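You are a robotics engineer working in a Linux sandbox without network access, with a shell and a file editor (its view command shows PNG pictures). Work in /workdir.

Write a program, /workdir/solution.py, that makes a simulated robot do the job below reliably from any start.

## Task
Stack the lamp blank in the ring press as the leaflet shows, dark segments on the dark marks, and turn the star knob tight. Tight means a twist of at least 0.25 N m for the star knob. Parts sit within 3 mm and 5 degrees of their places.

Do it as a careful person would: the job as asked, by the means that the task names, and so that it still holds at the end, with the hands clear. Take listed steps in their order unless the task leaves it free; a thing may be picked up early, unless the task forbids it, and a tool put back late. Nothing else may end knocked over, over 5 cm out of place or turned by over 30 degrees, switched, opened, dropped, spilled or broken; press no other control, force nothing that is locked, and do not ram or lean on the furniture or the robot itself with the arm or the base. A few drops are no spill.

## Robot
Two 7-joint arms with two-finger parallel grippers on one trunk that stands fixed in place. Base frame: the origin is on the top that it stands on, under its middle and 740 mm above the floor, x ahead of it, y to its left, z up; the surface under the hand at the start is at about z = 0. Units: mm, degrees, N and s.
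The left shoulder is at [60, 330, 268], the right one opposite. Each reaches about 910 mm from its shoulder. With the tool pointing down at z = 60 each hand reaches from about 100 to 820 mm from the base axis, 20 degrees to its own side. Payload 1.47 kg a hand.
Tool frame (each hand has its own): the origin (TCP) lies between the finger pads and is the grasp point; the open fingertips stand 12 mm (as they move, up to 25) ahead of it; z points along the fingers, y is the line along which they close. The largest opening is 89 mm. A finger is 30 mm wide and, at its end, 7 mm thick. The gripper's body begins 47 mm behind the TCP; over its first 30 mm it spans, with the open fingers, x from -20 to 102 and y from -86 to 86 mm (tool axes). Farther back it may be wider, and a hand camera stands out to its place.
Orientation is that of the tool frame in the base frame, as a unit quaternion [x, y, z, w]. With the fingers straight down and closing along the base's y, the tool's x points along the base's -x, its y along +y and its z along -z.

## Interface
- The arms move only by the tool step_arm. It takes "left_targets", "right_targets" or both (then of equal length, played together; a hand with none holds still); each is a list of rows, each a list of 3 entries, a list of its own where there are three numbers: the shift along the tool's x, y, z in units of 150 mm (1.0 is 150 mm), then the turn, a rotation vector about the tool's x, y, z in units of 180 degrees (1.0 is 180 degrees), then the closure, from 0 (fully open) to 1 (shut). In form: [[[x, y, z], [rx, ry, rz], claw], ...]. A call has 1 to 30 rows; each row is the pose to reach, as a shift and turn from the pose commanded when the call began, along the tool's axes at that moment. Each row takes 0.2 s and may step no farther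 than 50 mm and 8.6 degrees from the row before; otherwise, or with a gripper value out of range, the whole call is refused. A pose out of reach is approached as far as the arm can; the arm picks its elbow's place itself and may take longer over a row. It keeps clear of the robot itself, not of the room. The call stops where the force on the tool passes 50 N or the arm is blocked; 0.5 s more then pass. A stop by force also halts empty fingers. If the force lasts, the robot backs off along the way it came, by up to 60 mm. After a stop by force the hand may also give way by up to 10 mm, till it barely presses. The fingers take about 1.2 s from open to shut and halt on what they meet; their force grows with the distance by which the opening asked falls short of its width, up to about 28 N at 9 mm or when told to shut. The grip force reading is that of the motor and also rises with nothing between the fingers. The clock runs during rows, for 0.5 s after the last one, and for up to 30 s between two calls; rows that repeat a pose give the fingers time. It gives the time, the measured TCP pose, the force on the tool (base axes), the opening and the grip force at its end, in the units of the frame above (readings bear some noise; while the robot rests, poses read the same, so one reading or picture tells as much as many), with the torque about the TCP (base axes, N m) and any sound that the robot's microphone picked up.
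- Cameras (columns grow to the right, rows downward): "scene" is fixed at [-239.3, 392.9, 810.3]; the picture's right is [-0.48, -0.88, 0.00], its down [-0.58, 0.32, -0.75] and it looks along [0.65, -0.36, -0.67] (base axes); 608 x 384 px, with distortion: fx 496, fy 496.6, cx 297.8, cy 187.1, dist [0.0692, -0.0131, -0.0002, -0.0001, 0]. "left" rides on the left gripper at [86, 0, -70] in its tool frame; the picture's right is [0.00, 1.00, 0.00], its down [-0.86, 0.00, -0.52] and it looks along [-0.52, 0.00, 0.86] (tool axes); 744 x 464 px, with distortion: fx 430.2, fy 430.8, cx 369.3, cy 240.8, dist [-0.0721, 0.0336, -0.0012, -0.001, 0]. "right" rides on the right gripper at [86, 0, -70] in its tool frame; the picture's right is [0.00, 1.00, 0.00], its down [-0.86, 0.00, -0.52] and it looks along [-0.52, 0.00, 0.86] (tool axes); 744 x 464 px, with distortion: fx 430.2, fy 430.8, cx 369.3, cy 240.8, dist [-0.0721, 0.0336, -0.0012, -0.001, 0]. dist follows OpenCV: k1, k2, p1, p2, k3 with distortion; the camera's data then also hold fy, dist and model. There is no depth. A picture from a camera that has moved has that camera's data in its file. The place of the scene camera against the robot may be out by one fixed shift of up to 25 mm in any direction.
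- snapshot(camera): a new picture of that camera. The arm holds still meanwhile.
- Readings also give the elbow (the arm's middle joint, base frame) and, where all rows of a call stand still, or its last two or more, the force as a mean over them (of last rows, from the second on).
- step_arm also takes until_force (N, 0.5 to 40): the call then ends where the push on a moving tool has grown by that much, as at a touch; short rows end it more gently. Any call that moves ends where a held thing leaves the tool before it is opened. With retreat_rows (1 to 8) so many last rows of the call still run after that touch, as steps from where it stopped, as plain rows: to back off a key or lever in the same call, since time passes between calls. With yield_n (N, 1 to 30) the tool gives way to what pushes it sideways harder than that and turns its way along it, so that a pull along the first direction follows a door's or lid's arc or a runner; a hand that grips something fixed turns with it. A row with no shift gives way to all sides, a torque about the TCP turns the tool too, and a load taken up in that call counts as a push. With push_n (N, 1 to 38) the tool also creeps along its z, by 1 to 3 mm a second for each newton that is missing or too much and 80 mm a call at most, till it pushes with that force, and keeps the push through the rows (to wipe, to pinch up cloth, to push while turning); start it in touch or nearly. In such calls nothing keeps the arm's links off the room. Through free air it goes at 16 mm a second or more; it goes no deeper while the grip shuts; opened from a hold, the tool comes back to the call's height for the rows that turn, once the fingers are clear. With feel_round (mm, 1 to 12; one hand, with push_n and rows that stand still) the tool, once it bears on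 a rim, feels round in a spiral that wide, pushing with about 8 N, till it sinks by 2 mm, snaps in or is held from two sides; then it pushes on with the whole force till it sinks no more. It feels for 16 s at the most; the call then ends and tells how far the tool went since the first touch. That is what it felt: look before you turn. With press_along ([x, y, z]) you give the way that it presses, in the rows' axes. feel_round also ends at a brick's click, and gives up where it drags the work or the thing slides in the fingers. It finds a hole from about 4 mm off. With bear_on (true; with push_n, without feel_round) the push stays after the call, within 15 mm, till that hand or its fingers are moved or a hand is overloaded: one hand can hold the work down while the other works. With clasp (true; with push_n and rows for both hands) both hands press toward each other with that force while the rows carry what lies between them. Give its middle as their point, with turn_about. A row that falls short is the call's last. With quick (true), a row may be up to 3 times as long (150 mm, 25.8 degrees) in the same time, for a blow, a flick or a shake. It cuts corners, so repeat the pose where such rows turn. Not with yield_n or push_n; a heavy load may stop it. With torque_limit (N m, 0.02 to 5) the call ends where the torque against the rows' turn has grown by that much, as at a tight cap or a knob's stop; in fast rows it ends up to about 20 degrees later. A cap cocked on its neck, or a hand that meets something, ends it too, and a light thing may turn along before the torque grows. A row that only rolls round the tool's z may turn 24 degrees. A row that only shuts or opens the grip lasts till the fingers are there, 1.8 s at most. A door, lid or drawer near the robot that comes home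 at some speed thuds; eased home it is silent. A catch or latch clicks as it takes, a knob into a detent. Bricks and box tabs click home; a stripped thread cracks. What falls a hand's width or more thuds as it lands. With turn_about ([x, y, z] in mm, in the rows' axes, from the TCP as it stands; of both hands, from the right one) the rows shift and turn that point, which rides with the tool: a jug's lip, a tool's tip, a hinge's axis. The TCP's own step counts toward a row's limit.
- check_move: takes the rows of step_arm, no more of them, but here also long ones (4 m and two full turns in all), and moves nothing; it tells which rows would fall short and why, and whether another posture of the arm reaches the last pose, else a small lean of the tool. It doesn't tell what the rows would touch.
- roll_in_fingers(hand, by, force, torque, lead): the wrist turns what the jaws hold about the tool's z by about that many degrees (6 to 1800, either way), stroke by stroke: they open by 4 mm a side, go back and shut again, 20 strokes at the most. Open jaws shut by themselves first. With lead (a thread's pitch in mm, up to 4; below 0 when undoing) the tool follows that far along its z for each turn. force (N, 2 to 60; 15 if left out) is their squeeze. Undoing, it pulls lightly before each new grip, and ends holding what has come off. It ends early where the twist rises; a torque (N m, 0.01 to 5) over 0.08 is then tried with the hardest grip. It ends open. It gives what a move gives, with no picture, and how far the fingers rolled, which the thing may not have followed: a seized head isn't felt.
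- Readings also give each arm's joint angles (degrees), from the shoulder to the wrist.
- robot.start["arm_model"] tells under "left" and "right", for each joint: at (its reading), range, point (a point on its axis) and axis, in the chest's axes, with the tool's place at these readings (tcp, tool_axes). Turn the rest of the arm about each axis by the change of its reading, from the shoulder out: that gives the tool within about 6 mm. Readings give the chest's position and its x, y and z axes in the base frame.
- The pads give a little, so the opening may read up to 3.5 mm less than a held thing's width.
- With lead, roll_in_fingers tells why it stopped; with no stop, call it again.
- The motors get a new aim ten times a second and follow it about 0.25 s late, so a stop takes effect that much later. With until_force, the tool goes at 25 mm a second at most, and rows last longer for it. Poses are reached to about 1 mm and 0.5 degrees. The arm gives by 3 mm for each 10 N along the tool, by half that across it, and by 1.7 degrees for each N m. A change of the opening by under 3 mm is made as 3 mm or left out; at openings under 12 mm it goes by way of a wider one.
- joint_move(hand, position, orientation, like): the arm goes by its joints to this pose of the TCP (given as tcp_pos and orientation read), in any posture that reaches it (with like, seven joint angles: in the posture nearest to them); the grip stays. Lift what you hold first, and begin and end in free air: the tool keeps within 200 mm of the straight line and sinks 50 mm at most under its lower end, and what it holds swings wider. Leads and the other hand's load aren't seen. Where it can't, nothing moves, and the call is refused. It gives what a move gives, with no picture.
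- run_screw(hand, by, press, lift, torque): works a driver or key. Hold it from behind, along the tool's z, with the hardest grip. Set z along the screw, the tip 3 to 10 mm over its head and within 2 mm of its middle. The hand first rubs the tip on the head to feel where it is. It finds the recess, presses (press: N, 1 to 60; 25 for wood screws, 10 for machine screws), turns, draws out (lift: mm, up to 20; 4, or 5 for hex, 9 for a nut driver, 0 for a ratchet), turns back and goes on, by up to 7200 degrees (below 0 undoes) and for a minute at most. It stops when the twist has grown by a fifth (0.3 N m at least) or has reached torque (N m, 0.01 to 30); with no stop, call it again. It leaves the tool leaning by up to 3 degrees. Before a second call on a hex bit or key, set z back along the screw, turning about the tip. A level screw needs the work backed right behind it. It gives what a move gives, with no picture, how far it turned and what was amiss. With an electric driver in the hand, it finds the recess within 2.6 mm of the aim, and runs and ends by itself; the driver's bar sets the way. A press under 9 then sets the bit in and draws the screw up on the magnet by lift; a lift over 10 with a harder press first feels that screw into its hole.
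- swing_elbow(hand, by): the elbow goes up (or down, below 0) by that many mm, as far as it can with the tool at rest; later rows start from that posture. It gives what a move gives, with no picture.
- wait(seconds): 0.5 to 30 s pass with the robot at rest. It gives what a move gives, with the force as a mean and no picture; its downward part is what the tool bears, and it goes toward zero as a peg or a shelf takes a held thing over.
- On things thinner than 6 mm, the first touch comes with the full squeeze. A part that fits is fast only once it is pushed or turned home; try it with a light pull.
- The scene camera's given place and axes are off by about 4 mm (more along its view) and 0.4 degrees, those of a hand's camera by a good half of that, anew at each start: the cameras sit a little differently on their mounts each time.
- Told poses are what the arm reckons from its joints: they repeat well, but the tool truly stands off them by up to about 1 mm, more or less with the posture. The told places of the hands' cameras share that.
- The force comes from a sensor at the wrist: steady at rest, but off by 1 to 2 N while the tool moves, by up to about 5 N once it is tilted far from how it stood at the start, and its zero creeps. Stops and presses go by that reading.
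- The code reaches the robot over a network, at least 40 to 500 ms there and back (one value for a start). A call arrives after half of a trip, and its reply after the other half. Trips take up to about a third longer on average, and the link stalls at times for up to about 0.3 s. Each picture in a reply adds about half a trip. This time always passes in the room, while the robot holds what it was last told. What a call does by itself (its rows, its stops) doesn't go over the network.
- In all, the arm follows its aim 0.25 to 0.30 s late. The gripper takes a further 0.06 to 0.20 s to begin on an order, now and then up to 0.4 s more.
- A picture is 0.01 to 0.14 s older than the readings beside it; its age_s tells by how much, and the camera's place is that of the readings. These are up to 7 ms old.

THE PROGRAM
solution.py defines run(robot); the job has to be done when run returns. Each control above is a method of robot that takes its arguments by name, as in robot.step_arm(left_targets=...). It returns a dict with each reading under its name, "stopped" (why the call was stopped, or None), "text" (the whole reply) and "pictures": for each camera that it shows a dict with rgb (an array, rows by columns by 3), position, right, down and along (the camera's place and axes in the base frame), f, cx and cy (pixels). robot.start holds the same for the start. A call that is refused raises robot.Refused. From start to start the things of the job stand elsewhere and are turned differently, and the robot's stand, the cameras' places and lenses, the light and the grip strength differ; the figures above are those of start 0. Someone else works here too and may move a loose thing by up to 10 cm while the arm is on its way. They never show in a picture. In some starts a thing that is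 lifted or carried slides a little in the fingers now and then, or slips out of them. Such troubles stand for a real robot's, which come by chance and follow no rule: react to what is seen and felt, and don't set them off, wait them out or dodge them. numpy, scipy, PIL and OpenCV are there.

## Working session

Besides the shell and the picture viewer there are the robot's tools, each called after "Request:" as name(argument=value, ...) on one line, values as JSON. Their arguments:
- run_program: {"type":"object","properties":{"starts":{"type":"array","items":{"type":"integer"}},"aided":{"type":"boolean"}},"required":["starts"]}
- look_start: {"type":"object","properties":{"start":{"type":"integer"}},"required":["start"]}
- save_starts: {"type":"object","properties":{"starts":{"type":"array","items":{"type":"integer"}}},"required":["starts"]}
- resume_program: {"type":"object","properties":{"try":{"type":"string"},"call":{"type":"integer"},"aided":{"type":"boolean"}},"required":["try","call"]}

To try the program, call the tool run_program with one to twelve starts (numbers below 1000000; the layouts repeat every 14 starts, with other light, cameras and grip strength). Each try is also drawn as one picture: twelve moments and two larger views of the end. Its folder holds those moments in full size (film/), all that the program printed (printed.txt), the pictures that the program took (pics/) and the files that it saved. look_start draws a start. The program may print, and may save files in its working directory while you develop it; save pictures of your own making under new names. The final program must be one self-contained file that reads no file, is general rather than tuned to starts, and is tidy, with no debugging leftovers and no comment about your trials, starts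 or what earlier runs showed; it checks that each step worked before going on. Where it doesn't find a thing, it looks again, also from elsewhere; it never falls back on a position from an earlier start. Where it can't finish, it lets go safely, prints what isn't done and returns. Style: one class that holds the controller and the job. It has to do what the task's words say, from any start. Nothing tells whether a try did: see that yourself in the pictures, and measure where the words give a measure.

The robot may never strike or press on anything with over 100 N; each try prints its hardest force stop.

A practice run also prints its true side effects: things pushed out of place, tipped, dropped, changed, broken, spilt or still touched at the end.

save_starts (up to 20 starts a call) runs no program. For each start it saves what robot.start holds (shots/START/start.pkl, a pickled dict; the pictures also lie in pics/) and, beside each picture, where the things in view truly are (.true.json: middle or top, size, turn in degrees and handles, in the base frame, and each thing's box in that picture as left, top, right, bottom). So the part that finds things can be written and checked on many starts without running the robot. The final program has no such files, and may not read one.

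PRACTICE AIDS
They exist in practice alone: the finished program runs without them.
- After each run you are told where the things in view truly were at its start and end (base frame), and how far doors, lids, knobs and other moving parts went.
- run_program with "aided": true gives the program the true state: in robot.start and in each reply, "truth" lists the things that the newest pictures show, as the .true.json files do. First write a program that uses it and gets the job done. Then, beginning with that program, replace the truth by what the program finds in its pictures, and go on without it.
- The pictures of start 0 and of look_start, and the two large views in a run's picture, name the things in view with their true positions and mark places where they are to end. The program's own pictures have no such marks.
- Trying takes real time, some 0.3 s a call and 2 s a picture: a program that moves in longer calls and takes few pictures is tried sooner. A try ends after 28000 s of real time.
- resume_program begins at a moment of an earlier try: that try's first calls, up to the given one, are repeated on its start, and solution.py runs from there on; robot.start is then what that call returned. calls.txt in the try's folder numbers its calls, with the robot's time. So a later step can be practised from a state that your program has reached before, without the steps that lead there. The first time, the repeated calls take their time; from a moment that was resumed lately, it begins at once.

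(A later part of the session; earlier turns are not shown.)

```bash
cd /workdir && cat lg.sh; bash lg.sh 045_start113 183 266 200
```

```text
# usage: lg.sh RUN from to [width]
awk -v a=$2 -v b=$3 '{ if (match($0,/^  #[0-9]+/)) n=substr($0,4,RLENGTH-3)+0; if (n>=a && n<=b) print }' runs/$1/log.txt | sed -e "s/ M\[[^]]*\]//" -e "s/the force on the tool changed by as much as was asked/force/" -e "s/'until_force': /uf/" -e "s/ t0.0)/)/g" -e "s/ (\(left\|right\) hand)//" -e "s/plan_transfer\[.*\]\] ->/plan ->/" | cut -c1-${4:-170}
  #183 t375 joint r  dq3 p[173.2 -65.6 393. ] F[ 0.   0.2 -0.4] op47.3 g0.0  
  #184 t377 joint r  dq1 p[ 340.4 -157.3  264.5] F[-0.4  0.3 -0.4] op47.3 g0.1  
  #185 t379 joint r  dq8 p[ 383.4 -367.8  153.8] F[ 0.   0.2 -0.2] op47.3 g0.0  
  #186 t381 joint r  dq1 p[ 260.8 -577.3  101.1] F[-0.2  0.1 -0.3] op47.3 g0.1  
  #187 look right by pick
  upd small ring(175.7,-541.9,0.0 y0.0) by 0.8 true [177.0, -542.0, 10.0] yaw127 tilt0
  upd washer(286.3,-451.9,0.0 y-0.0) by 0.2 true [287.0, -453.0, 5.0] yaw175 tilt0
  upd pale segment(253.9,-577.7,-0.0 y96.4) by 0.4 true [254.0, -578.0, 13.0] yaw96 tilt0
  #188 t383 step_ r 1  p[ 261.9 -576.9   79.8] F[ 0.3  0.3 -0.1] op47.6 g0.0  
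  #189 t386 step_ r 11 {uf6} p[ 260.3 -576.4   39.1] F[-0.2  0.2 -0.2] op47.3 g0.0  
  #190 t387 step_ r 1  p[ 260.4 -576.4   39.2] F[-0.1  0.1  0.1] op30.0 g28.0  
  #191 t389 step_ r 6  p[ 262.6 -576.9   93.2] F[ 0.   0.2 -0.3] op0.0 g13.4 STOP stopped in row 6: the held thing left the tool 
 suspect[[ 262.6 -576.9   93.2] 200] -> None
  #192 t391 step_ r 1  p[ 262.6 -577.    93.2] F[-0.1  0.1 -0.4] op59.6 g0.1  
 lose[right] -> None
 pick -> False [21s]
=== state 192 stack 4 loose 9 unseen 794
search(pale segment) real560
  #193 t393 joint r  dq1 p[ 355.5 -479.2  201.3] F[-0.5  0.3 -0.5] op59.6 g0.0  
  #194 look right by look_from
  upd pale segment(36.6,-449.4,0.0 y-135.2) by 2.4 true [40.0, -450.0, 13.0] yaw-135 tilt0
 find_stray pale segment views1 score 0.99 (252.6,-534.5,15.4 y113.3 t90.7) c [ 252.7 -547.5   15.3] true [254.0, -547.0, 15.0] yaw90 tilt90
  #195 t398 joint r  dq1 p[ 244.1 -521.   133.1] F[ 0.2  0.  -0.5] op59.6 g0.2  
  #196 t400 joint r  dq1 p[ 207.4 -609.3  166. ] F[-0.2 -0.1 -0.3] op59.6 g0.0  
  #197 look right by look_from
 find_stray pale segment views2 score 0.94 (253.8,-534.4,15.9 y49.8 t91.1) c [ 254.2 -547.4   15.7] true [254.0, -547.0, 15.0] yaw90 tilt90
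  #198 t404 joint r  dq2 p[  88.  -729.9  248. ] F[-0.4  0.3 -0.3] op59.6 g0.0  
  #199 t406 joint r  dq2 p[ 167.2 -796.1  308.9] F[-0.7  0.1 -0.4] op59.6 g0.2  
  #200 t408 joint r  dq2 p[ 264.8 -706.2  233.7] F[-0.4 -0.1 -0.4] op59.6 g0.1  
  #201 t410 joint r  dq0 p[ 189.  -507.7  166.5] F[-0.3  0.3 -0.1] op59.6 g0.1  
  #202 look right by look_from
 find_stray pale segment views3 score 0.90 (253.9,-534.1,15.1 y-110.2 t89.2) c [ 253.9 -547.1   15.3] true [254.0, -547.0, 15.0] yaw90 tilt90
 examine[pale segment [view]] -> pale segment(253.9,-534.1,15.1 y-110.2 t89.2) [23s]
 note[pale segment(253.9,-534.1,15.1 y-110.2 t89.2)] -> None
 search -> None [27s]
=== state 202 stack 4 loose 10 unseen 391
 plan -> plan[right pale segment(253.9,-534.1,15.1 y-110.2 t89.2) lean89 w61 play18 c291 spot(210.0,60.0,0.0 y135.0)] [10s]
pick(plan[right pale segment(253.9,-534.1,15.1 y-110.2 t89.2) lean89 w61 play18 c291 spot(210.0,60.0,0.0 y135.0)]) real597
  #203 t419 step_ r 1  p[ 188.9 -507.8  166.3] F[ 0.   0.2 -0.1] op78.4 g0.0  
  #204 t421 joint r  dq0 p[ 218.8 -534.2  133.5] F[ 0.2  0.  -0.2] op78.4 g0.0  
  #205 t422 joint r  dq0 p[ 254.6 -542.5   84. ] F[ 0.  -0.2 -0.1] op78.4 g0.1  
  #206 look right by pick
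  upd small ring(176.3,-542.6,0.0 y-0.0) by 0.9 true [177.0, -542.0, 10.0] yaw127 tilt0
  #207 t424 step_ r 1  p[ 254.1 -542.6   62.5] F[-0.2  0.2 -0.1] op78.4 g0.0  
  #208 t426 step_ r 11 {uf6} p[ 253.4 -543.4   22.2] F[-0.1  0.1  0. ] op78.4 g0.0  
  #209 t428 step_ r 1  p[ 254.2 -544.7   27.8] F[-2.9  0.7 18.8] op55.2 g26.8  
 suspect[[ 254.2 -544.7   27.8] 200] -> None
  #210 t431 step_ r 1  p[ 254.4 -544.9   29.7] F[ 0.  -0.3 -0.2] op78.7 g0.0  
 lose[right 79] -> None
  #211 t433 step_ r 5  p[ 254.4 -540.3   77.3] F[ 0.  -0.2 -0.1] op78.7 g0.1  
 pick -> False [15s]
=== state 211 stack 4 loose 9 unseen 796
search(pale segment) real612
  #212 t438 joint r  dq3 p[ 320.8 -530.9  228.5] F[ 0.4 -0.3 -0.4] op78.7 g0.0  
  #213 look right by look_from
  upd large ring(324.5,-331.2,-0.0 y0.2) by 1.5 true [324.0, -332.0, 10.0] yaw177 tilt0
  new pale segment(261.6,-551.8,0.0 y89.5) true [254.0, -550.0, 15.0] yaw90 tilt90
 find_stray pale segment views1 score 1.02 (266.9,-562.8,16.0 y172.7 t90.4) c [ 266.9 -549.8   16. ] true [254.0, -550.0, 15.0] yaw90 tilt90
  #214 t443 joint r  dq2 p[ 252.2 -543.3  201.8] F[ 0.2  0.1 -0.3] op78.7 g0.0  
  #215 t446 joint r  dq2 p[ 192.2 -532.3  166.9] F[ 0.3 -0.3 -0.1] op78.7 g0.1  
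  #216 look right by look_from
 find_stray pale segment views2 score 0.96 (254.2,-536.7,15.5 y163.8 t90.2) c [ 254.3 -549.7   15.4] true [254.0, -550.0, 15.0] yaw90 tilt90
  #217 t450 joint r  dq3 p[ 287.7 -751.8  249.7] F[-0.2 -0.1  0.5] op78.7 g0.2  
  #218 t452 joint r  dq3 p[ 177.8 -794.2  261.1] F[-0.4 -0.1 -0.5] op78.7 g0.1  
  #219 t454 joint r  dq2 p[ 233.6 -623.3  166.1] F[ 0.3 -0.4 -0.2] op78.7 g0.0  
  #220 look right by look_from
 find_stray pale segment views3 score 0.97 (254.7,-536.6,15.5 y69.6 t90.8) c [ 254.8 -549.6   15.3] true [254.0, -550.0, 15.0] yaw90 tilt90
 examine[pale segment [view]] -> pale segment(254.9,-562.6,15.1 y69.6 t89.2) [21s]
 note[pale segment(254.9,-562.6,15.1 y69.6 t89.2)] -> None
 search -> None [27s]
=== state 220 stack 4 loose 10 unseen 390
 plan -> plan[right pale segment(254.9,-562.6,15.1 y69.6 t89.2) lean89 w61 play18 c286 spot(210.0,60.0,0.0 y135.0)] [6s]
pick(plan[right pale segment(254.9,-562.6,15.1 y69.6 t89.2) lean89 w61 play18 c286 spot(210.0,60.0,0.0 y135.0)]) real646
  #221 t462 step_ r 1  p[ 233.3 -623.7  166.1] F[ 0.3  0.  -0.3] op78.7 g0.1  
  #222 t464 joint r  dq5 p[ 362.4 -719.5  171.6] F[ 0.  -0.3 -0.3] op78.7 g0.2  
  #223 t466 joint r  dq5 p[ 323.3 -731.4  125.9] F[ 0.3  0.  -0.2] op78.7 g0.0  
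  #224 t467 joint r  dq4 p[ 254.3 -553.9   83.7] F[ 0.3  0.  -0.5] op78.7 g0.0  
  #225 look right by pick
  upd small ring(176.5,-542.3,0.0 y-0.0) by 0.3 true [177.0, -542.0, 10.0] yaw127 tilt0
  upd washer(287.1,-452.6,0.0 y-0.0) by 1.1 true [287.0, -453.0, 5.0] yaw175 tilt0
  #226 t469 step_ r 1  p[ 254.4 -553.5   62.3] F[ 0.2 -0.4 -0.2] op78.7 g0.0  
  #227 t472 step_ r 11 {uf6} p[ 255.1 -554.3   22. ] F[ 0.1 -0.2 -0.3] op78.7 g0.1  
  #228 t474 step_ r 1  p[ 255.1 -554.3   23.7] F[-0.1  0.4  3.1] op58.5 g27.0  
  #229 t475 step_ r 6  p[ 255.3 -554.5   51.7] F[-0.3  0.6  3.2] op37.5 g25.9 STOP stopped in row 3: the held thing left the tool 
 suspect[[ 255.3 -554.5   51.7] 200] -> None
  #230 t477 step_ r 1  p[ 255.3 -554.5   50.4] F[ 0.3 -0.2 -0.3] op60.5 g0.1  
 lose[right] -> None
 pick -> False [14s]
=== state 230 stack 4 loose 9 unseen 796
search(pale segment) real660
  #231 t480 joint r  dq2 p[ 227.5 -572.1  140.8] F[-0.3  0.6 -0.3] op60.5 g0.0  
  #232 t481 joint r  dq0 p[ 188.1 -562.6  228.4] F[ 0.3  0.1 -0.4] op60.5 g0.0  
  #233 look right by look_from
  new pale segment(247.9,-546.5,0.0 y-89.0) true [255.0, -548.0, 15.0] yaw90 tilt90
 find_stray pale segment views1 score 1.02 (252.4,-535.1,20.3 y15.2 t92.2) c [ 252.6 -548.1   19.8] true [255.0, -548.0, 15.0] yaw90 tilt90
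  #234 t486 joint r  dq1 p[ 249.6 -534.3  198.9] F[ 0.2  0.  -0.5] op60.5 g0.0  
  #235 t488 joint r  dq2 p[ 303.  -490.7  170.8] F[0.1 0.  0. ] op60.5 g0.1  
  #236 look right by look_from
 find_stray pale segment views2 score 0.95 (255.1,-560.9,15.0 y82.8 t89.7) c [ 255.  -547.9   15.1] true [255.0, -548.0, 15.0] yaw90 tilt90
  #237 t494 joint r  dq2 p[ 313.8 -546.4  177.5] F[ 0.4  0.1 -0.3] op60.5 g0.1  
  #238 t498 joint r  dq5 p[ 303.3 -606.6  166.4] F[ 0.1  0.  -0.2] op60.5 g0.1  
  #239 look right by look_from
 find_stray pale segment views3 score 0.98 (255.5,-560.6,15.2 y53.2 t89.6) c [ 255.3 -547.6   15.3] true [255.0, -548.0, 15.0] yaw90 tilt90
 examine[pale segment [view]] -> pale segment(255.5,-560.6,15.2 y53.2 t89.6) [20s]
 note[pale segment(255.5,-560.6,15.2 y53.2 t89.6)] -> None
 search -> None [26s]
=== state 239 stack 4 loose 10 unseen 410
 plan -> plan[right pale segment(255.5,-560.6,15.2 y53.2 t89.6) lean89 w61 play18 c254 spot(210.0,60.0,0.0 y135.0)] [5s]
pick(plan[right pale segment(255.5,-560.6,15.2 y53.2 t89.6) lean89 w61 play18 c254 spot(210.0,60.0,0.0 y135.0)]) real691
  #240 t507 step_ r 1  p[ 303.3 -606.6  166.4] F[ 0.1  0.  -0.3] op79.2 g0.1  
  #241 t509 joint r  dq1 p[ 254.8 -551.4   84.2] F[ 0.4 -0.1 -0.1] op79.2 g0.1  
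  #242 look right by pick
  upd small ring(176.3,-542.0,0.0 y-0.0) by 0.3 true [177.0, -542.0, 10.0] yaw127 tilt0
  upd washer(287.0,-452.3,0.0 y-0.0) by 0.3 true [287.0, -453.0, 5.0] yaw175 tilt0
  #243 t510 step_ r 1  p[ 255.4 -552.2   62.4] F[ 0.   0.2 -0.5] op79.2 g0.0  
  #244 t513 step_ r 11 {uf6} p[ 255.3 -551.9   21.9] F[ 0.3  0.  -0.4] op79.2 g0.1  
  #245 t515 step_ r 1  p[ 254.3 -552.6   24.9] F[-3.4  0.3  6.9] op0.0 g22.6  
 suspect[[ 254.3 -552.6   24.9] 200] -> None
  #246 t518 step_ r 1  p[ 254.4 -552.6   24.6] F[ 0.3  0.3 -0.4] op79.2 g0.1  
 lose[right 79] -> None
  #247 t520 step_ r 5  p[ 255.3 -552.2   81.9] F[ 0.4  0.  -0.4] op79.2 g0.0  
 pick -> False [12s]
=== state 247 stack 4 loose 9 unseen 796
search(pale segment) real703
  #248 t522 joint r  dq2 p[ 205.8 -596.3  228.9] F[0.3 0.5 0. ] op79.2 g0.0  
  #249 look right by look_from
  upd pale segment(38.2,-450.3,0.0 y-135.1) by 1.8 true [40.0, -450.0, 13.0] yaw-135 tilt0
  new pale segment(215.4,-586.7,-0.0 y-85.8) true [221.0, -588.0, 15.0] yaw94 tilt90
 find_stray pale segment views1 score 0.98 (219.5,-576.2,15.3 y-18.7 t89.8) c [ 220.4 -589.1   15.3] true [221.0, -588.0, 15.0] yaw94 tilt90
  #250 t527 joint r  dq1 p[ 237.8 -561.2  197.6] F[-0.2  0.  -0.2] op79.2 g0.1  
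  #251 t530 joint r  dq3 p[ 257.9 -522.6  166.7] F[ 0.   0.3 -0.4] op79.2 g0.2  
  #252 look right by look_from
 find_stray pale segment views2 score 0.99 (219.9,-575.5,15.4 y66.3 t90.5) c [ 220.9 -588.4   15.2] true [221.0, -588.0, 15.0] yaw94 tilt90
  #253 t534 joint r  dq3 p[ 407.7 -710.3  241.8] F[-0.1 -0.1 -0.4] op79.2 g0.0  
  #254 t536 joint r  dq1 p[ 470.3 -663.5  258.9] F[ 0.1 -0.4 -0.4] op79.2 g0.1  
  #255 t538 joint r  dq1 p[ 278.9 -637.9  166. ] F[ 0.4  0.  -0.4] op79.2 g0.0  
  #256 look right by look_from
 find_stray pale segment views3 score 1.00 (219.8,-575.2,15.4 y15.3 t90.1) c [ 221.  -588.1   15.3] true [221.0, -588.0, 15.0] yaw94 tilt90
 examine[pale segment [view]] -> pale segment(222.1,-601.1,15.3 y15.3 t89.9) [19s]
 note[pale segment(222.1,-601.1,15.3 y15.3 t89.9)] -> None
 search -> None [24s]
=== state 256 stack 4 loose 10 unseen 389
 plan -> plan[right pale segment(222.1,-601.1,15.3 y15.3 t89.9) lean89 w61 play18 c261 spot(210.0,60.0,0.0 y135.0)] [4s]
pick(plan[right pale segment(222.1,-601.1,15.3 y15.3 t89.9) lean89 w61 play18 c261 spot(210.0,60.0,0.0 y135.0)]) real731
  #257 t546 step_ r 1  p[ 279.3 -637.7  166.3] F[ 0.5  0.1 -0.4] op79.2 g0.1  
  #258 t548 joint r  dq2 p[ 223.  -629.   135.4] F[ 0.6  0.1 -0.4] op79.2 g0.1  
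  #259 t549 joint r  dq1 p[ 220.8 -592.6   83.9] F[ 0.4  0.2 -0.2] op79.2 g0.0  
  #260 look right by pick
  upd small ring(176.3,-542.7,-0.0 y-0.0) by 0.6 true [177.0, -542.0, 10.0] yaw127 tilt0
  #261 t550 step_ r 1  p[ 220.4 -592.4   63.2] F[ 0.3  0.4 -0.1] op79.2 g0.0  
  #262 t553 step_ r 11 {uf6} p[ 221.3 -592.6   21.8] F[ 0.6  0.4 -0.4] op79.2 g0.0  
  #263 t555 step_ r 1  p[ 222.6 -593.9   26.5] F[-0.1  0.8 10.7] op56.0 g27.6  
  #264 t557 step_ r 5  p[ 220.  -591.    73.6] F[-0.2  0.1 -0.3] op0.0 g8.9 STOP stopped in row 5: the held thing left the tool 
 suspect[[ 220.  -591.    73.6] 200] -> None
  #265 t559 step_ r 1  p[ 220.  -591.3   73.8] F[ 0.3  0.2 -0.4] op59.9 g0.1  
 lose[right] -> None
 pick -> False [13s]
=== state 265 stack 4 loose 9 unseen 802
search(pale segment) real745
  #266 t563 joint r  dq2 p[ 288.7 -599.5  228.2] F[ 0.1  0.5 -0.4] op59.9 g0.1  
```

```bash
cd /workdir && bash lg.sh 045_start113 30 44 200; echo; bash lg.sh 045_start112 370 380 200; echo; bash lg.sh 045_start122 386 445 160 | grep -v joint
```

```text
  #30 t58 step_ l 2  p[ 128.3 -183.1  102.6] F[-0.3 -0.2 -0.1] op30.0 g28.1  
  #31 look left by check_hold
 fit_hold change [-0.1  0.3 -0.1 -0.  -0.   0. ] world (127.8,-189.9,63.5 y179.8 t0.1) true [129.0, -191.0, 77.0] yaw-180 tilt0
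 sight_press[view] -> (194.3,-189.5,0.1 y-89.7)
  #32 t60 step_ l 1  p[ 129.4 -183.8   88.7] F[-0.1 -0.1 -0.8] op30.0 g28.1  
  #33 t62 step_ l 4 {uf7} p[ 127.8 -182.6   76.6] F[-0.1  0.1 -0.3] op30.0 g27.5  
  #34 t65 step_ l 20 {uf3} p[ 129.  -183.1   64.4] F[-0.2 -0.5  0.3] op30.0 g27.5 STOP stopped in row 13: force 
 touch_down[left (128.7,-183.1,64.5 y-89.7 t144.0) 3 10.80] -> -0.15 [4s]
  #35 t68 step_ l 8 {uf8} p[ 134.4 -182.7   67.7] F[-0.2 -0.5 -0.5] op30.0 g27.9  
  #36 t71 step_ l 12 {uf4.0} p[ 134.9 -183.8   57.7] F[-0.2 -0.6  0.1] op30.0 g27.8 STOP stopped in row 12: force 
 touch_down[left (134.7,-183.1,57.1 y-89.7 t144.0)] -> 0.60
 seat_segment[(128.3,-189.8,26.1 y-179.7) (134.3,-189.8,18.1 y-179.7)] -> True [11s]
  #37 t72 step_ l 1  p[ 134.9 -183.8   57.6] F[-0.3 -0.5 -0.3] op42.0 g0.0  
  #38 t73 step_ l 4  p[ 134.5 -183.7  102.2] F[-0.3 -0.5 -0.5] op42.0 g0.0  
  #39 look left by leave_seated
  #40 t75 step_ l 2  p[ 127.8 -183.2  138.1] F[ 0.1 -0.4 -0.3] op42.0 g0.0  
 lies_at True share0.81 n50 off1.9 (134.3,-189.4,18.0 y179.9) true [135.0, -191.0, 31.0] yaw-180 tilt0
 leave_seated[(134.3,-189.4,18.0 y179.9) 102.60 (127.2,-183.2,137.5 y-90.3 t144.0)] -> None [4s]
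 put_in -> None [28s]
=== state 40 stack 1 loose 13 unseen 389
 plan -> plan[left dark segment(212.6,-369.6,0.0 y109.6) lean36 w30.0 play18 c94 spotNone] [12s]
pick(plan[left dark segment(212.6,-369.6,0.0 y109.6) lean36 w30.0 play18 c94 spotNone]) real159
  #41 t80 step_ l 1  p[ 127.9 -183.3  137.3] F[-0.2 -0.4 -0.5] op47.9 g0.0  
 TRAVEL FAILED left
 pick -> False [67s]
=== state 41 stack 1 loose 13 unseen 389
 plan -> plan[right dark segment(212.6,-369.6,0.0 y109.6) lean36 w30.0 play18 c101 spotNone] [9s]
pick(plan[right dark segment(212.6,-369.6,0.0 y109.6) lean36 w30.0 play18 c101 spotNone]) real235
  #42 t112 step_ r 1  p[-124.7 -797.9  247.7] F[ 0.1 -0.1 -0.2] op47.6 g0.1  
  #43 t113 joint l  dq2 p[ 121.5 -187.4  140.8] F[ 0.  -0.3 -0.4] op47.9 g0.1  
  #44 t114 joint l  dq3 p[ 142.6 -199.   213.7] F[-0.2 -0.3 -0.6] op47.9 g0.0  

  #370 t650 joint l  dq5 p[ 160.3 -109.8  200.3] F[ 0.3 -0.5  0.3] op59.6 g0.0  
  #371 t652 joint l  dq1 p[ 194.  -125.9   92.4] F[ 0.  -0.5  0.1] op59.6 g0.0  
  #372 look left by pick
  upd small ring(200.5,-126.3,0.0 y0.0) by 2.0 true [201.0, -125.0, 10.0] yaw-23 tilt0
  #373 t653 step_ l 1  p[ 193.8 -127.2   71.3] F[ 0.5 -0.6  0.1] op59.6 g0.1  
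  #374 t656 step_ l 11 {uf6} p[ 194.2 -127.1   30.7] F[ 0.4 -0.6  0.3] op59.6 g0.0  
  #375 t658 step_ l 1  p[ 194.1 -127.2   30.8] F[ 0.4 -0.4  0.5] op42.2 g23.3  
  #376 t660 step_ l 6  p[ 194.5 -127.4   92.3] F[ 0.1 -0.8  0.1] op42.2 g23.7  
  #377 look left by check_hold
 fit_hold change [ 0.   0.3  0.  -0.  -0.  -0. ] world (200.9,-126.4,61.5 y-80.0 t0.3) true [201.0, -126.0, 72.0] yaw-23 tilt0
 pick -> True [36s]
put_in() real827
 TRAVEL FAILED left
 carry_to[None] -> None [39s]
 put_in -> None [39s]
  #378 t691 joint l  dq3 p[206.6 -34.4  92.9] F[ 0.6 -0.7 -0.5] op42.2 g23.7  
 carry_to[(210.0,-30.0,0.0 y0.0)] -> [(210.0,-30.0,62.0 y-40.0) (210.0,-30.0,0.0 y-40.0)] [24s]
  #379 look left by check_hold
 fit_hold change [ 0.  0.  0. -0. -0. -0.] world (210.9,-29.6,62.1 y-40.2 t0.2) true [211.0, -29.0, 72.0] yaw17 tilt0
  #380 t696 step_ l 13 {uf8.0} p[206.8 -34.7  42. ] F[ 0.5 -0.9 -0.5] op42.2 g23.5  

  #386 t690 step_ l 1  p[653.5 111.5  73.8] F[ 0.2  0.1 -0.1] op74.0 g0.0  
  #387 t692 step_ l 10 {uf6} p[654.2 109.4  36.3] F[-0.1  0.3  0. ] op74.0 g0.1  
  #388 t694 step_ l 1  p[654.4 109.3  36.6] F[0.  0.5 0.5] op55.6 g26.4  
  #389 t696 step_ l 6  p[653.5 109.9  97.6] F[ 0.3  0.1 -0.5] op55.6 g26.2  
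  #390 look left by check_hold
 fit_hold change [-0.1  0.3 -0.1 -0.   0.   0. ] world (653.3,109.3,61.1 y-73.0 t0.3) true [653.0, 109.0, 76.0] yaw-133 tilt0
 pick -> True [21s]
put_in() real805
 carry_to[None] -> [(460.5,54.4,205.5 y-140.1) (460.5,54.4,180.5 y-140.1) (460.5,54.4,149.0 y-140.1)] [5s]
  #393 t702 step_ l 2  p[461.6  54.9 216.5] F[ 0.1  0.1 -0.1] op55.6 g26.0  
  #394 look left by check_hold
 fit_hold change [-5.7 -0.3  3.5 -0.  -1.2  0. ] world (456.0,57.0,176.5 y-140.0 t1.0) true [461.0, 55.0, 195.0] yaw160 tilt0
  #395 t704 step_ l 1  p[465.1  52.8 220.7] F[ 0.3  0.2 -0.5] op55.6 g26.3  
  #396 look left by check_hold
 fit_hold change [ 0.   0.1  0.  -0.   0.   0. ] world (460.1,54.6,180.6 y-140.0 t0.2) true [465.0, 53.0, 199.0] yaw160 tilt1
  #397 t706 step_ l 1  p[461.4  54.2 243.2] F[0.3 0.2 0. ] op55.6 g26.2  
 put_in -> None [13s]
 carry_to[(210.0,-90.0,0.0 y0.0)] -> [(210.0,-90.0,62.0 y-160.0) (210.0,-90.0,0.0 y-160.0)] [4s]
  #401 look left by check_hold
 fit_hold change [ 0.2  0.   0.2 -0.   0.   0. ] world (210.0,-89.8,62.1 y-160.0 t0.2) true [214.0, -93.0, 81.0] yaw140 tilt1
  #402 t714 step_ l 13 {uf8.0} p[214.5 -93.5  51.2] F[ 0.2  0.1 -0.2] op55.6 g26.5  
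  #403 t718 step_ l 23 {uf4.0} p[213.4 -93.5  36.8] F[0.1 0.7 0.9] op55.6 g26.1 STOP stopped in row 16: force 
 touch_down[left (213.9,-93.0,40.3 y-40.0 t178.7)] -> -3.53 [7s]
  #404 t719 step_ l 1  p[213.4 -93.6  36.7] F[0.3 0.4 0.3] op67.6 g0.0  
  #405 t721 step_ l 6  p[213.7 -92.9 102.3] F[ 0.1  0.2 -0.1] op67.6 g0.0  
=== state 405 stack 13 loose 1 unseen 307
 plan -> plan[left star knob(209.5,-90.4,0.0 y-159.9) lean0 w56.0 play18 c13 spotNone]
pick(plan[left star knob(209.5,-90.4,0.0 y-159.9) lean0 w56.0 play18 c13 spotNone]) real836
  #406 t723 step_ l 1  p[213.8 -92.9 102. ] F[ 0.2  0.1 -0.1] op73.6 g0.1  
  #408 look left by pick
  upd star knob(214.0,-93.8,0.0 y-160.0) by 5.6 true [214.0, -93.0, 15.0] yaw140 tilt0
  #409 t725 step_ l 1  p[213.5 -93.5  76.3] F[0.2 0.1 0. ] op73.6 g0.1  
  #410 t728 step_ l 11 {uf6} p[214.4 -93.4  35.6] F[0.4 0.1 0.4] op73.6 g0.2  
  #411 t730 step_ l 1  p[214.8 -93.4  35.8] F[0.3 0.1 0.7] op55.6 g25.8  
  #412 t732 step_ l 6  p[213.  -93.8  97. ] F[-0.2  0.3 -0.6] op55.6 g26.0  
  #413 look left by check_hold
 fit_hold change [-4.5 -0.1  2.6 -0.  -0.6  0. ] world (209.3,-90.3,58.6 y-160.3 t0.7) true [212.0, -93.0, 76.0] yaw140 tilt0
 pick -> True [11s]
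put_in() real846
 carry_to[None] -> [(460.5,54.4,205.5 y-140.1) (460.5,54.4,180.5 y-140.1) (460.5,54.4,149.0 y-140.1)] [6s]
  #417 t740 step_ l 2  p[465.   52.4 218.9] F[0.3 0.1 0. ] op55.6 g26.2  
  #418 look left by check_hold
 fit_hold change [-0.1  0.  -0.1 -0.  -0.   0. ] world (460.6,54.1,180.5 y-139.7 t0.1) true [464.0, 53.0, 198.0] yaw160 tilt0
  #419 t742 step_ l 2  p[464.1  52.9 243.5] F[ 0.2  0.2 -0.4] op55.6 g25.7  
 put_in -> None [11s]
 carry_to[(210.0,-90.0,0.0 y0.0)] -> [(210.0,-90.0,62.0 y160.0) (210.0,-90.0,0.0 y160.0)] [4s]
  #423 look left by check_hold
 fit_hold change [ 0.3 -0.   0.3  0.   0.  -0. ] world (210.3,-90.8,62.0 y160.0 t0.1) true [210.0, -94.0, 80.0] yaw100 tilt0
  #424 t751 step_ l 13 {uf8.0} p[211.1 -94.2  49.7] F[ 0.4  0.4 -0.1] op55.6 g25.7  
  #425 t754 step_ l 23 {uf4.0} p[211.2 -95.7  35.6] F[0.2 0.4 0.5] op55.6 g26.2 STOP stopped in row 15: force 
 touch_down[left (210.9,-95.2,38.7 y-80.0 t179.3)] -> -3.07 [7s]
  #426 t756 step_ l 1  p[210.6 -94.9  35.7] F[0.1 0.1 0. ] op67.6 g0.0  
  #427 t757 step_ l 6  p[210.7 -94.8 100.3] F[0.3 0.1 0.1] op67.6 g0.1  
=== state 427 stack 13 loose 1 unseen 306
 plan -> plan[left star knob(210.7,-91.3,0.0 y160.1) lean0 w56.0 play18 c15 spotNone]
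pick(plan[left star knob(210.7,-91.3,0.0 y160.1) lean0 w56.0 play18 c15 spotNone]) real873
  #428 t759 step_ l 1  p[210.6 -95.1 100.2] F[0.  0.3 0.1] op73.6 g0.0  
  #430 look left by pick
  upd star knob(211.1,-95.5,-0.0 y39.9) by 4.2 true [211.0, -95.0, 15.0] yaw100 tilt0
  #431 t762 step_ l 1  p[211.  -95.5  75.8] F[0.2 0.  0.5] op73.6 g0.1  
  #432 t764 step_ l 11 {uf6} p[210.7 -95.6  35.1] F[-0.1  0.2  0. ] op73.6 g0.1  
  #433 t766 step_ l 1  p[210.6 -95.5  35.3] F[-0.2  0.1  0.3] op55.6 g26.1  
  #434 t768 step_ l 6  p[211.6 -94.3  97.9] F[ 0.2  0.4 -0.5] op55.6 g26.2  
  #435 look left by check_hold
 fit_hold change [ 0.1  0.1  0.1 -0.  -0.  -0. ] world (211.6,-94.7,62.5 y160.0 t0.3) true [211.0, -94.0, 78.0] yaw100 tilt1
 pick -> True [10s]
put_in() real883
 carry_to[None] -> [(460.5,54.4,205.5 y-140.1) (460.5,54.4,180.5 y-140.1) (460.5,54.4,149.0 y-140.1)] [6s]
  #439 t775 step_ l 2  p[459.7  53.7 214.9] F[ 0.2  0.5 -0.5] op55.6 g25.9  
  #440 look left by check_hold
 fit_hold change [-6.3 -0.   3.8 -0.  -0.8  0. ] world (454.0,55.9,175.7 y-140.0 t0.8) true [459.0, 54.0, 195.0] yaw160 tilt0
  #441 t777 step_ l 1  p[465.9  52.5 220.5] F[-0.1  0.4 -0.3] op55.6 g26.3  
  #442 look left by check_hold
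 fit_hold change [-0.1 -0.1 -0.1 -0.  -0.   0. ] world (460.3,54.4,181.3 y-140.0 t0.4) true [466.0, 53.0, 200.0] yaw160 tilt1
  #443 t779 step_ l 1  p[460.2  54.6 240.7] F[ 0.1  0.2 -0.3] op55.6 g26.1  
 put_in -> None [14s]
```

```bash
cd /workdir && bash lg.sh 045_start121 419 432 200; echo; bash lg.sh 045_start123 62 70 200; echo; head -40 runs/045_start119/log.txt | cut -c1-150; grep -h -A1 REFUSED runs/045*/log.txt | cut -c1-260 | grep -v '^--'
```

```text
  #419 t744 step_ l 2  p[463.3  60.  236.3] F[ 0.1 -0.1 -0.1] op47.9 g0.1  
 leave_seated[(460.0,54.8,140.0 y159.9) 209.00 (462.6,59.1,236.1 y-110.4 t138.9)] -> None [5s]
 put_in -> None [22s]
=== state 419 stack 13 loose 1 unseen 318
 plan -> plan[left star knob(897.6,86.3,-0.0 y17.8) lean56 w56.0 play18 c179 spot(450.0,270.0,0.0 y0.0)] [8s]
pick(plan[left star knob(897.6,86.3,-0.0 y17.8) lean56 w56.0 play18 c179 spot(450.0,270.0,0.0 y0.0)]) real860
  #420 t749 step_ l 1  p[463.1  59.8 236. ] F[ 0.  -0.2 -0.1] op74.1 g0.0  
  #421 t751 joint r  dq1 p[ 458.  -293.7  296.9] F[-0.1  0.3 -0.5] op70.0 g0.0  
  #422 t753 joint l  dq2 p[612.3 104.2 457.8] F[ 0.1 -0.4  0. ] op74.1 g0.0  
  #423 t755 joint l  dq2 p[687.4  19.  520.4] F[ 0.2 -0.6  0.2] op74.1 g0.1  
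  #424 t757 joint l  dq2 p[805.7 -33.2 353.8] F[ 0.1 -0.3 -0.2] op74.1 g0.0  
  #425 t758 joint l  dq1 p[896.   87.6  97.7] F[0.1 0.1 0.2] op74.1 g0.1  
  #426 look left by pick
  upd star knob(897.2,86.4,-0.0 y18.7) by 0.4 true [898.0, 86.0, 15.0] yaw79 tilt0
  #427 t760 step_ l 1  p[895.7  86.4  77.5] F[ 0.  -0.4  1.5] op74.1 g0.1  
  #428 t763 step_ l 11 {uf6} p[894.5  86.2  29.9] F[ 0.1 -0.1  0.2] op74.1 g0.1  
 suspect[[894.5  86.2  29.9] 200] -> None
  #429 t764 step_ l 1  p[894.5  86.2  29.9] F[0.1 0.  0.1] op74.1 g0.0  
 lose[left 74.00] -> None
  #430 t766 step_ l 6  p[895.9  86.2  96.5] F[ 0.4 -0.4 -0.3] op74.1 g0.1  
 pick -> False [13s]
=== state 430 stack 13 loose 0 unseen 619
search(star knob) real873
  #431 t769 joint l  dq3 p[816.6  93.8 236. ] F[ 0.1 -0.4  0.3] op74.1 g0.0  
  #432 look left by look_from
  new star knob(897.9,86.0,0.0 y18.5) true [898.0, 86.0, 15.0] yaw79 tilt0
 find_stray star knob views1 score 0.46 (900.8,83.5,1.5 y-161.6 t8.0) c [899.1  84.8  16.4] true [898.0, 86.0, 15.0] yaw79 tilt0

  #62 t110 step_ l 1  p[520.5  61.8  56.7] F[0.1 0.1 0.5] op42.0 g0.0  
  #63 t112 step_ l 4  p[520.6  62.9 103. ] F[ 0.2 -0.1  0.3] op42.0 g0.1  
  #64 look left by leave_seated
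  #65 t113 step_ l 2  p[547.4  62.4 136.3] F[0.  0.2 0.5] op42.0 g0.1  
 lies_at True share0.94 n58 off1.2 (519.7,55.5,18.0 y-0.1) true [520.0, 55.0, 31.0] yaw0 tilt0
 leave_seated[(519.7,55.5,18.0 y-0.1) 102.30 (547.4,62.5,137.0 y-90.2 t143.8)] -> None [3s]
 put_in -> None [20s]
=== state 65 stack 2 loose 11 unseen 300
 plan -> plan[left dark segment(766.8,123.3,-0.0 y109.2) lean36 w30.0 play18 c53 spotNone] [4s]
pick(plan[left dark segment(766.8,123.3,-0.0 y109.2) lean36 w30.0 play18 c53 spotNone]) real185
  #66 t116 step_ l 1  p[547.3  62.2 136.3] F[-0.1  0.1  0.6] op48.0 g0.0  
  #67 t118 joint l  dq1 p[656.9 128.5  90.3] F[-0.1  0.7  0.5] op48.0 g0.0  
  #68 t121 joint l  dq0 p[760.2 120.4 101.9] F[-0.3  0.2  0.8] op48.0 g0.0  
  #69 look left by pick
 suspect[[766.8 123.3  -0. ] 170] -> None
 forget[dark segment(766.8,123.3,-0.0 y109.2)] -> None
  new dark segment(757.6,192.1,-0.0 y109.1) true [758.0, 191.0, 13.0] yaw109 tilt0
 suspect[[766.8 123.3  -0. ] 170] -> None
 forget[dark segment(766.8,123.3,-0.0 y109.2)] -> None
 pick -> False [6s]
=== state 69 stack 2 loose 11 unseen 618
 plan -> plan[left dark segment(757.6,192.1,-0.0 y109.1) lean36 w30.0 play18 c28 spotNone] [8s]
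pick(plan[left dark segment(757.6,192.1,-0.0 y109.1) lean36 w30.0 play18 c28 spotNone]) real200
  #70 t124 step_ l 1  p[759.9 120.6 101.4] F[-0.1  0.4  0.6] op48.0 g0.1  

  #1 look left by look_round
  #2 t3 joint l  dq1 p[319.6  28.9 411.9] F[0. 0. 0.] M[0. 0. 0.] op88.7 g0.0  
  #3 look left by look_round
  #4 t6 joint l  dq3 p[319.2  28.3 411.5] F[ 0.1  0.1 -0.3] M[-1.  1.  0.] op88.7 g0.0  
  #5 look left by look_round
  #6 t9 joint l  dq6 p[319.   28.2 411.1] F[ 0.3 -0.3  0.1] M[4. 5. 0.] op88.7 g0.0  
  #7 look left by look_round
  #8 look right by look_round
  #9 t12 joint r  dq3 p[ 306.5 -243.6  448.8] F[-0.4 -0.1 -0.4] M[ 3. -5.  0.] op88.7 g0.2  
  #10 look right by look_round
  #11 t15 joint r  dq2 p[ 306.9 -244.1  448.6] F[-0.3 -0.2 -0.2] M[ 2. -3.  0.] op88.7 g0.0  
  #12 look right by look_round
  #13 t18 joint r  dq4 p[ 306.6 -243.7  449. ] F[-0.5 -0.2 -0.1] M[ 3. -7.  0.] op88.7 g0.0  
  #14 look right by look_round
 find_card 8 (614.9,364.6,29.9 y90.3 t99.0) was None [615.3 272.5 132.5] true: none
  new pale segment(786.4,-83.4,-0.0 y-13.6 t0.0) true [783.0, -83.0, 13.0] yaw-14 tilt0
  new small ring(788.1,66.8,-0.0 y0.0 t0.0) true [784.0, 66.0, 10.0] yaw29 tilt0
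  new pale segment(707.4,-104.8,-0.0 y160.0 t0.0) true [705.0, -105.0, 13.0] yaw160 tilt0
  new pale segment(623.9,-78.6,-0.0 y20.5 t0.0) true [621.0, -79.0, 13.0] yaw21 tilt0
  new large ring(625.4,50.5,-0.0 y0.1 t0.0) true [623.0, 50.0, 10.0] yaw-14 tilt0
  new dark segment(402.3,-312.0,-0.0 y57.0 t0.0) true [401.0, -313.0, 13.0] yaw57 tilt0
  new middle ring(382.5,107.0,-0.0 y-0.0 t0.0) true [380.0, 106.0, 10.0] yaw9 tilt0
  new dark segment(262.0,-72.2,-0.0 y176.7 t0.0) true [261.0, -73.0, 13.0] yaw177 tilt0
  new shoulder disc(225.1,141.5,-0.0 y0.1 t0.0) true [223.0, 141.0, 18.0] yaw-91 tilt0
  new star knob(136.3,2.2,-0.0 y6.6 t0.0) true [135.0, 1.0, 15.0] yaw67 tilt0
  new dark segment(29.8,-225.8,-0.0 y-83.7 t0.0) true [29.0, -227.0, 13.0] yaw-83 tilt0
  new dark segment(191.6,-181.5,-0.0 y-124.0 t0.0) true [190.0, -182.0, 13.0] yaw-123 tilt0
  new pale segment(745.7,-337.5,-0.0 y-166.4 t0.0) true [745.0, -336.0, 13.0] yaw-166 tilt0
  new washer(692.3,-227.9,-0.0 y0.0 t0.0) true [691.0, -227.0, 5.0] yaw2 tilt0
=== state 14 stack 0 loose 14 unseen 354
 plan_transfer[[dark segment(402.3,-312.0,-0.0 y57.0 t0.0) dark segment(262.0,-72.2,-0.0 y176.7 t0.0) dark segment(29.8,-225.8,-0.0 y-83.7 t0.0) dark 
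pick(plan[left dark segment(191.6,-181.5,-0.0 y-124.0 t0.0) lean36 w30.0 play18 c41 spotNone]) real91
  #15 t37 step_ l 1  p[319.1  28.2 411. ] F[0.  0.1 0. ] M[-1.  1.  0.] op47.7 g0.1  
  #16 t38 joint r  dq7 p[ 115.8 -149.   473.3] F[-0.3 -0.3 -0.3] M[ 4. -4.  0.] op88.7 g0.1  
  #17 t40 joint r  dq8 p[ -44.1 -239.3  479.6] F[-0.4 -0.2 -0.1] M[ 4. -6.  1.] op88.7 g0.0  
  #18 t42 joint l  dq0 p[371.5 -65.8 265.3] F[ 0.2  0.9 -1. ] M[-10.  -6.  -7.] op47.7 g0.0  
  #19 t44 joint l  dq1 p[ 185.  -177.   101.3] F[-0.3 -0.2 -1.4] M[ -3. -14.   2.] op47.7 g0.0  
  #20 look left by pick
  upd dark segment(261.7,-71.7,-0.0 y177.0 t0.0) by 0.6 true [261.0, -73.0, 13.0] yaw177 tilt0
  upd dark segment(190.4,-182.4,-0.0 y-123.3 t0.0) by 1.5 true [190.0, -182.0, 13.0] yaw-123 tilt0
  #227 joint_move REFUSED it found no way there; nothing moved
     from [  38.9   23.     3.5  116.4 -118.2  -22.5   87.7] to [ 35.9  11.4  10.8 131.6 -66.    2.9  66. ] p [392.5 111.5 137.9] slack 17 idx951 sink0
  #255 joint_move REFUSED it found no way there; nothing moved
     from [  60.3   26.9   -7.9  102.7 -102.4  -11.6   34.2] to [ 47.5  50.3   3.7  85.3 -49.2  -5.   39.2] p [491.5 308.8 101.6] slack 20 idx924 sink0
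  #202 joint_move REFUSED it found no way there; nothing moved
     from [ 65.   17.9  27.  125.  -47.2  31.7  -6.1] to [ 65.6  22.2  32.3 122.9 -53.7  22.1   4.3] p [ -15.6 -231.1   95.8] slack 0 idx674 sink0
  #263 joint_move REFUSED it found no way there; nothing moved
     from [ 108.9  -33.5  -13.8  134.8   52.4  123.7 -149.9] to [  88.4  -23.8  -47.1  142.3   71.8  132.  -158.9] p [  60.8 -101.7  489.7] slack 31 idx552 sink0
  #74 joint_move REFUSED it found no way there; nothing moved
     from [  2.8  16.5  19.5 128.7  76.    6.2 -94. ] to [  11.7   27.1   27.3  110.   115.6  -19.4 -113.4] p [582.5  79.4 109.6] slack 12 idx923 sink0
  #83 joint_move REFUSED it found no way there; nothing moved
     from [ 15.5  45.4  -2.3  82.5 -64.6 -16.   36.4] to [ 16.1  39.9  -5.1  88.6 -99.4 -35.5  55.4] p [650.   -0.2 172.6] slack 84 idx924 sink0
  #48 joint_move REFUSED it found no way there; nothing moved
     from [ 43.2  52.1  19.6  75.4 -48.7  24.2  44.6] to [ 47.5  44.9  -7.2  80.3 -87.2 -17.2  77.9] p [ 519.1 -275.4  177.6] slack 21 idx924 sink0
  #120 joint_move REFUSED it found no way there; nothing moved
     from [ 73.4  41.5 -24.5  94.6  61.8  18.8 -56.4] to [ 76.1  27.7 -20.2 107.5 102.6 -13.  -77.8] p [ 509.  -120.4  173.7] slack 1 idx959 sink0
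  #223 joint_move REFUSED it found no way there; nothing moved
     from [ 79.7  42.6 -30.5  96.7 -69.7 -14.8  85.2] to [ 93.6  51.1 -55.5  91.6 -93.8 -46.5 103.3] p [314.4 254.8 109.8] slack 20 idx1002 sink0
  #302 joint_move REFUSED it found no way there; nothing moved
     from [ 104.1   72.6 -118.8  157.5   42.8  119.6  118.1] to [ 104.3   72.8 -119.5  157.6   42.3  119.5  111.4] p [187.1 275.4 151.5] slack -2 idx896 sink0
  #51 joint_move REFUSED it found no way there; nothing moved
     from [ 28.3  29.1  16.6 105.9 -96.1  -1.1  79.8] to [  18.4   21.4   14.6  113.3 -124.4  -31.3   76. ] p [393.3  80.2 159. ] slack 3 idx952 sink0
  #79 joint_move REFUSED it found no way there; nothing moved
     from [ 24.3  50.5   4.8  72.9 -72.9  -5.5  62.8] to [  23.4   51.8    2.4   66.4 -107.3  -31.4   78.8] p [638.4 145.4 189.6] slack 58 idx1008 sink0
  #320 joint_move REFUSED it found no way there; nothing moved
     from [ 23.9  40.5   4.6  92.4 -59.5  12.6  66.9] to [  20.4   31.2    6.2   92.5 -103.   -13.9   94.2] p [626.5  88.9 227.2] slack 13 idx1349 sink0
```

```bash
cd /workdir && cat t33.py; cat t25.py; cat t30.py; grep -n "def fit_hold" -A32 src/d_find.py; grep -n "def fit_edges" -A62 src/c_fit.py
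```

```text
import pickle,sys,time
import numpy as np
import build
from lamp import *
np.set_printoptions(precision=0,suppress=True,linewidth=200)
S,state,hand,options=pickle.load(open(sys.argv[1],'rb'))
j=LampBlankJob(Record(start=state)); vars(j).update(S); j.state=state
other=HANDS[hand=='left']
print(hand,j.joints(hand),'other',j.joints(other),j.tool(other)[:3,3],'held',j.held and j.held.kind,len(options.cost))
cost=options.cost+TRAVEL_COST*joint_distance(options.joints,j.joints(hand))
g=j.gauge(hand); oc,orad=all_balls(other,j.joints(other),j.carried(other))
for k in np.argsort(cost)[:10]:
    q=options.joints[k]; s=g(q)[0]; c,r=all_balls(hand,q,j.carried(hand)); d=norm(c[:,None]-oc)-r[:,None]-orad
    a,b=np.unravel_index(d.argmin(),d.shape)
    print(round(cost[k]),q,'slack',s.min().round(),s.argmin(),len(s),'to other',d.min().round(),a,b,c[a],oc[b])
s=g(j.joints(hand))[0]; print('now',s.min(),s.argmin())
import sys,glob,re,numpy as np
H={'dark':13,'pale':13,'shou':18,'larg':10,'midd':10,'smal':10,'wash':4.5,'star':15}
E=[]
for pat in sys.argv[1:]:
  for d in sorted(glob.glob(f'runs/{pat}*')):
    kind=None; out=[]
    for l in open(d+'/log.txt'):
        m=re.match(r'  #(\d+)',l)
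        if m: n=m[1]
        m=re.match(r'pick\(plan\[(\w+) (\w+).* lean(\S+) w(\S+)',l)
        if m: hand,kind,lean=m[1],m[2][:4],m[3]
        m=re.match(r' fit_hold change (.*) world \((\S+),(\S+),(\S+) y\S+ t(\S+)\) true \[(.*)\] yaw\S+ tilt(\S+)',l)
        if m:
            w=np.array(m.group(2,3,4),float)+(0,0,H[kind]); t=np.array(m[6].split(','),float); e=w-t
            if np.linalg.norm(e)>40: continue
            E.append(e)
            if np.linalg.norm(e)>4 or abs(float(m[5])-float(m[7]))>2.5: out.append(f'#{n} {hand[0]}{kind}{lean} e{e.round().astype(int).tolist()} t{m[5]}/{m[7]}'+('?' if m[1]=='None' else ''))
    print(d[5:],'; '.join(out)[:900])
E=np.array(E); print(len(E),np.median(E,0),np.percentile(np.abs(E),[50,90,98],axis=0).round(1))
"""refit holds offline: first check after each pick"""
from lk import *
import sys
for run in sys.argv[1:]:
  for d in sorted(glob.glob(f'/workdir/runs/{run}*')):
    out=[]
    for f in sorted(glob.glob(d+'/looks/*.pkl')):
        n=int(os.path.basename(f)[:3]); D=pickle.load(open(f,'rb'))
        if D['caller']!='check_hold' or D['job']['held'].first is not D['job']['held'].frame: continue
        j,v=load(d,n); h=j.held; F=fit_hold(v,h.kind,h.frame)
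        T=j.truth['things'] if isinstance(j.truth,dict) else j.truth
        if F is None: out.append(f'#{n} None'); continue
        W=v.tool@F; c=carry(W,(0,0,KINDS[h.kind].height/2)); t=min(T,key=lambda t:norm(t['centre']-c))
        ch=inverse(h.frame)@F
        out.append(f"#{n}{h.kind[0]} {norm(ch[:3,3]):.1f}/{tilt_of(ch):.0f} e{(c-t['centre']).round().astype(int).tolist()}{tilt_of(W):.0f}/{t['tilt']}".replace(', ',','))
    print(d[-11:],' '.join(out))
292:def fit_hold(view, kind, in_tool):
293-    """A held part's pose in tool axes, or None; between the pads it can only have slid and swivelled."""
294-    outline, _, top = prisms(kind)[-1]
295-    edges = [edges_of(outline, top, 2.5)]
296-    if 'segment' not in kind:
297-        edges += [edges_of(circle(7, 16), top, 3)] if kind == 'star knob' else [
298-            edges_of(circle(HOLE_RADIUS, 16), z, 3) for z in (0, top)]
299-    centre = carry(in_tool, (0, 0, top / 2))
300-    sight = centre - CAMERA_PLACE
301-    pivot = pose(centre, turn(1, np.degrees(np.arctan2(sight[0], sight[2]))))
302-    edges, ridges = carry_edges(inverse(pivot) @ in_tool, np.vstack(edges)), ridge_images(view)
303-    changes = np.stack(np.meshgrid(np.arange(-12, 12.1, 0.4), np.arange(-8, 18.1, 1), np.arange(-24, 24.1, 3)), -1).reshape(-1, 3)
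304-    frames = np.tile(np.eye(4), (len(changes), 1, 1))
305-    frames[:, :3, :3], frames[:, 0, 3], frames[:, 2, 3] = turn(1, changes[:, 2]), changes[:, 0], changes[:, 1]
306-    frames = view.tool @ pivot @ frames
307-    wide = [cv2.dilate(ridge, np.ones((3, 3), np.uint8)) for ridge in ridges]
308-    scores = ridge_scores(view, wide, edges, frames) - 0.03 * norm(changes / (3, 6, 8))
309-    fits = []
310-    for spread in [HELD_FAST] + [HELD_LOOSELY] * 5:
311-        index = np.argmin(norm(changes)) if spread is HELD_FAST else np.argmax(scores)
312-        frame = fit_edges([view], [np.ones_like(view.clear)], edges, frames[index], spread, (4, 3, 2, 2), faint=True)[0]
313-        change = inverse(view.tool @ pivot) @ frame
314-        doubt = 0.03 * norm([change[0, 3] / 3, change[2, 3] / 6, tilt_of(change) / 8]) + 0.16 * (spread is HELD_LOOSELY)
315-        change[2, 3] *= spread is HELD_LOOSELY
316-        fits.append((ridge_scores(view, ridges, edges, frame[None])[0] - doubt, pivot @ change @ inverse(pivot) @ in_tool))
317-        if spread is HELD_LOOSELY:
318-            scores[norm((changes - changes[index]) / (1, 2.5, 7)) < 1] = -1
319-    score, frame = max(fits, key=lambda fit: fit[0])
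320-    return frame if score > 0.3 else None
321-
322-
323-def table_mask(view, mask, press, sides):
324-    """Limits a mask to the table."""
101:def fit_edges(views, masks, edges, frame, spread=ON_TABLE, reaches=(6, 4, 3, 2, 2), faint=False):
102-    """Moves a shape onto its edges. Gives its pose, the share of its edge points that agree and their number."""
103-    change, agreeing, sought = np.zeros(6), 0, 0
104-    for reach in reaches:
105-        moved = frame @ twist_pose(change)
106-        found = [edge_offsets(view, mask, moved, edges, reach, faint) for view, mask in zip(views, masks)]
107-        points, slopes, offsets = (np.concatenate([item[k] for item in found]) for k in range(3))
108-        rows = motion_rows(moved, points, slopes)
109-        step = robust_step(rows, offsets, change, spread, 0.5 + 0.25 * reach)
110-        change += step
111-        agreeing, sought = int((np.abs(offsets - rows @ step) < 1.2).sum()), sum(item[3] for item in found)
112-    return frame @ twist_pose(change), agreeing / max(sought, 1), agreeing
113-
114-
115-def mount_shift(views, opening):
116-    """The shift of a camera on its mount that best puts the fingertips' edges where its views step from dark to light."""
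117-    shade, view = np.mean([np.log(view.rgb.mean(-1) + 0.05) for view in views], 0), views[0]
118-    tips = carry_edges(view.tool, finger_edges(opening))
119-    lines = np.arange(-9, 9.1, 0.4), np.arange(-9, 9.1, 0.6), np.arange(-18, 18.1, 1.0)
120-    shifts = np.stack(np.meshgrid(*lines), -1).reshape(-1, 3)
121-    scores = []
122-    for some in np.array_split(shifts @ view.told[:3, :3].T, 8):
123-        inner, outer = (sample(shade, project(view, tips[:, :3] + side * tips[:, 6:9] - some[:, None])) for side in (-0.7, 0.7))
124-        scores.append(np.minimum(outer - inner, 0.9).mean(1))
125-    return shifts[np.concatenate(scores).argmax()]
126-
127-
128-def fit_mounts(views, masks, press, opening):
129-    """Fits the press and the two cameras' mounts to the press and the fingertips in all views together.
130-    Each view may see the press shifted a little."""
131-    edges, tips = press_edges(), finger_edges(opening)
132-    spread = np.r_[ON_TABLE_NEAR, np.tile([1.0, 1.0, 1.0, 0.1, 0.1, 0.1], 2), np.full(3 * len(views), 0.12)]
133-    change = np.zeros(len(spread))
134-    change[6:9], change[12:15] = (mount_shift([view for view in views if view.hand == hand], opening) for hand in HANDS)
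135-    for reach, near_reach in ((9, 7), (7, 6), (5, 5), (3, 4), (2, 3), (2, 2)):
136-        moved, blocks, all_offsets = press @ twist_pose(change[:6]), [], []
137-        for k, (view, mask) in enumerate(zip(views, masks)):
138-            mount, own = slice(6, 12) if view.hand == 'left' else slice(12, 18), slice(18 + 3 * k, 21 + 3 * k)
139-            view.frame = view.told @ twist_pose(change[mount])
140-            for movable, (points, slopes, offsets, _) in enumerate((
141-                    edge_offsets(view, np.ones_like(mask), view.tool, tips, near_reach),
142-                    edge_offsets(view, mask, shifted(moved, change[own]), edges, reach))):
143-                block = np.zeros((len(offsets), len(change)))
144-                block[:, :6], block[:, own] = movable * motion_rows(moved, points, slopes), movable * slopes
145-                block[:, mount] = -motion_rows(view.frame, points, slopes)
146-                blocks.append(block)
147-                all_offsets.append(offsets)
148-        change += robust_step(np.vstack(blocks), np.concatenate(all_offsets), change, spread, 0.5 + 0.4 * reach)
149-    return press @ twist_pose(change[:6]), {'left': change[6:12], 'right': change[12:18]}
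150-
151-
152-def find_press(views):
153-    """The press as the best match of its top in the views' common picture of that level, or None."""
154-    step, origin = 3.0, flat_pose(250, 0)
155-    points = level_grid(origin, 810, step, PLATE_TOP)
156-    picture, count = mosaic(views, [view.rgb for view in views], [view.clear for view in views], points)
157-    picture = np.where(count[..., None] > 0, picture, 1).astype(np.float32)
158-    best = (0.45, None)
159-    for yaw in range(-90, 90, 5):
160-        top = np.ones((91, 91, 3), np.float32)
161-        wood, plastic, mark = (1.5, 1.3, 0.8), (1.45, 1.4, 1.3), (0.5, 0.42, 0.36)
162-        for (outline, _, _), colour in zip(PRESS_PRISMS, [wood] + [mark] * 4 + [plastic] * 9):
163-            corners = outline @ turn(2, yaw)[:2, :2].T / step + 45
```

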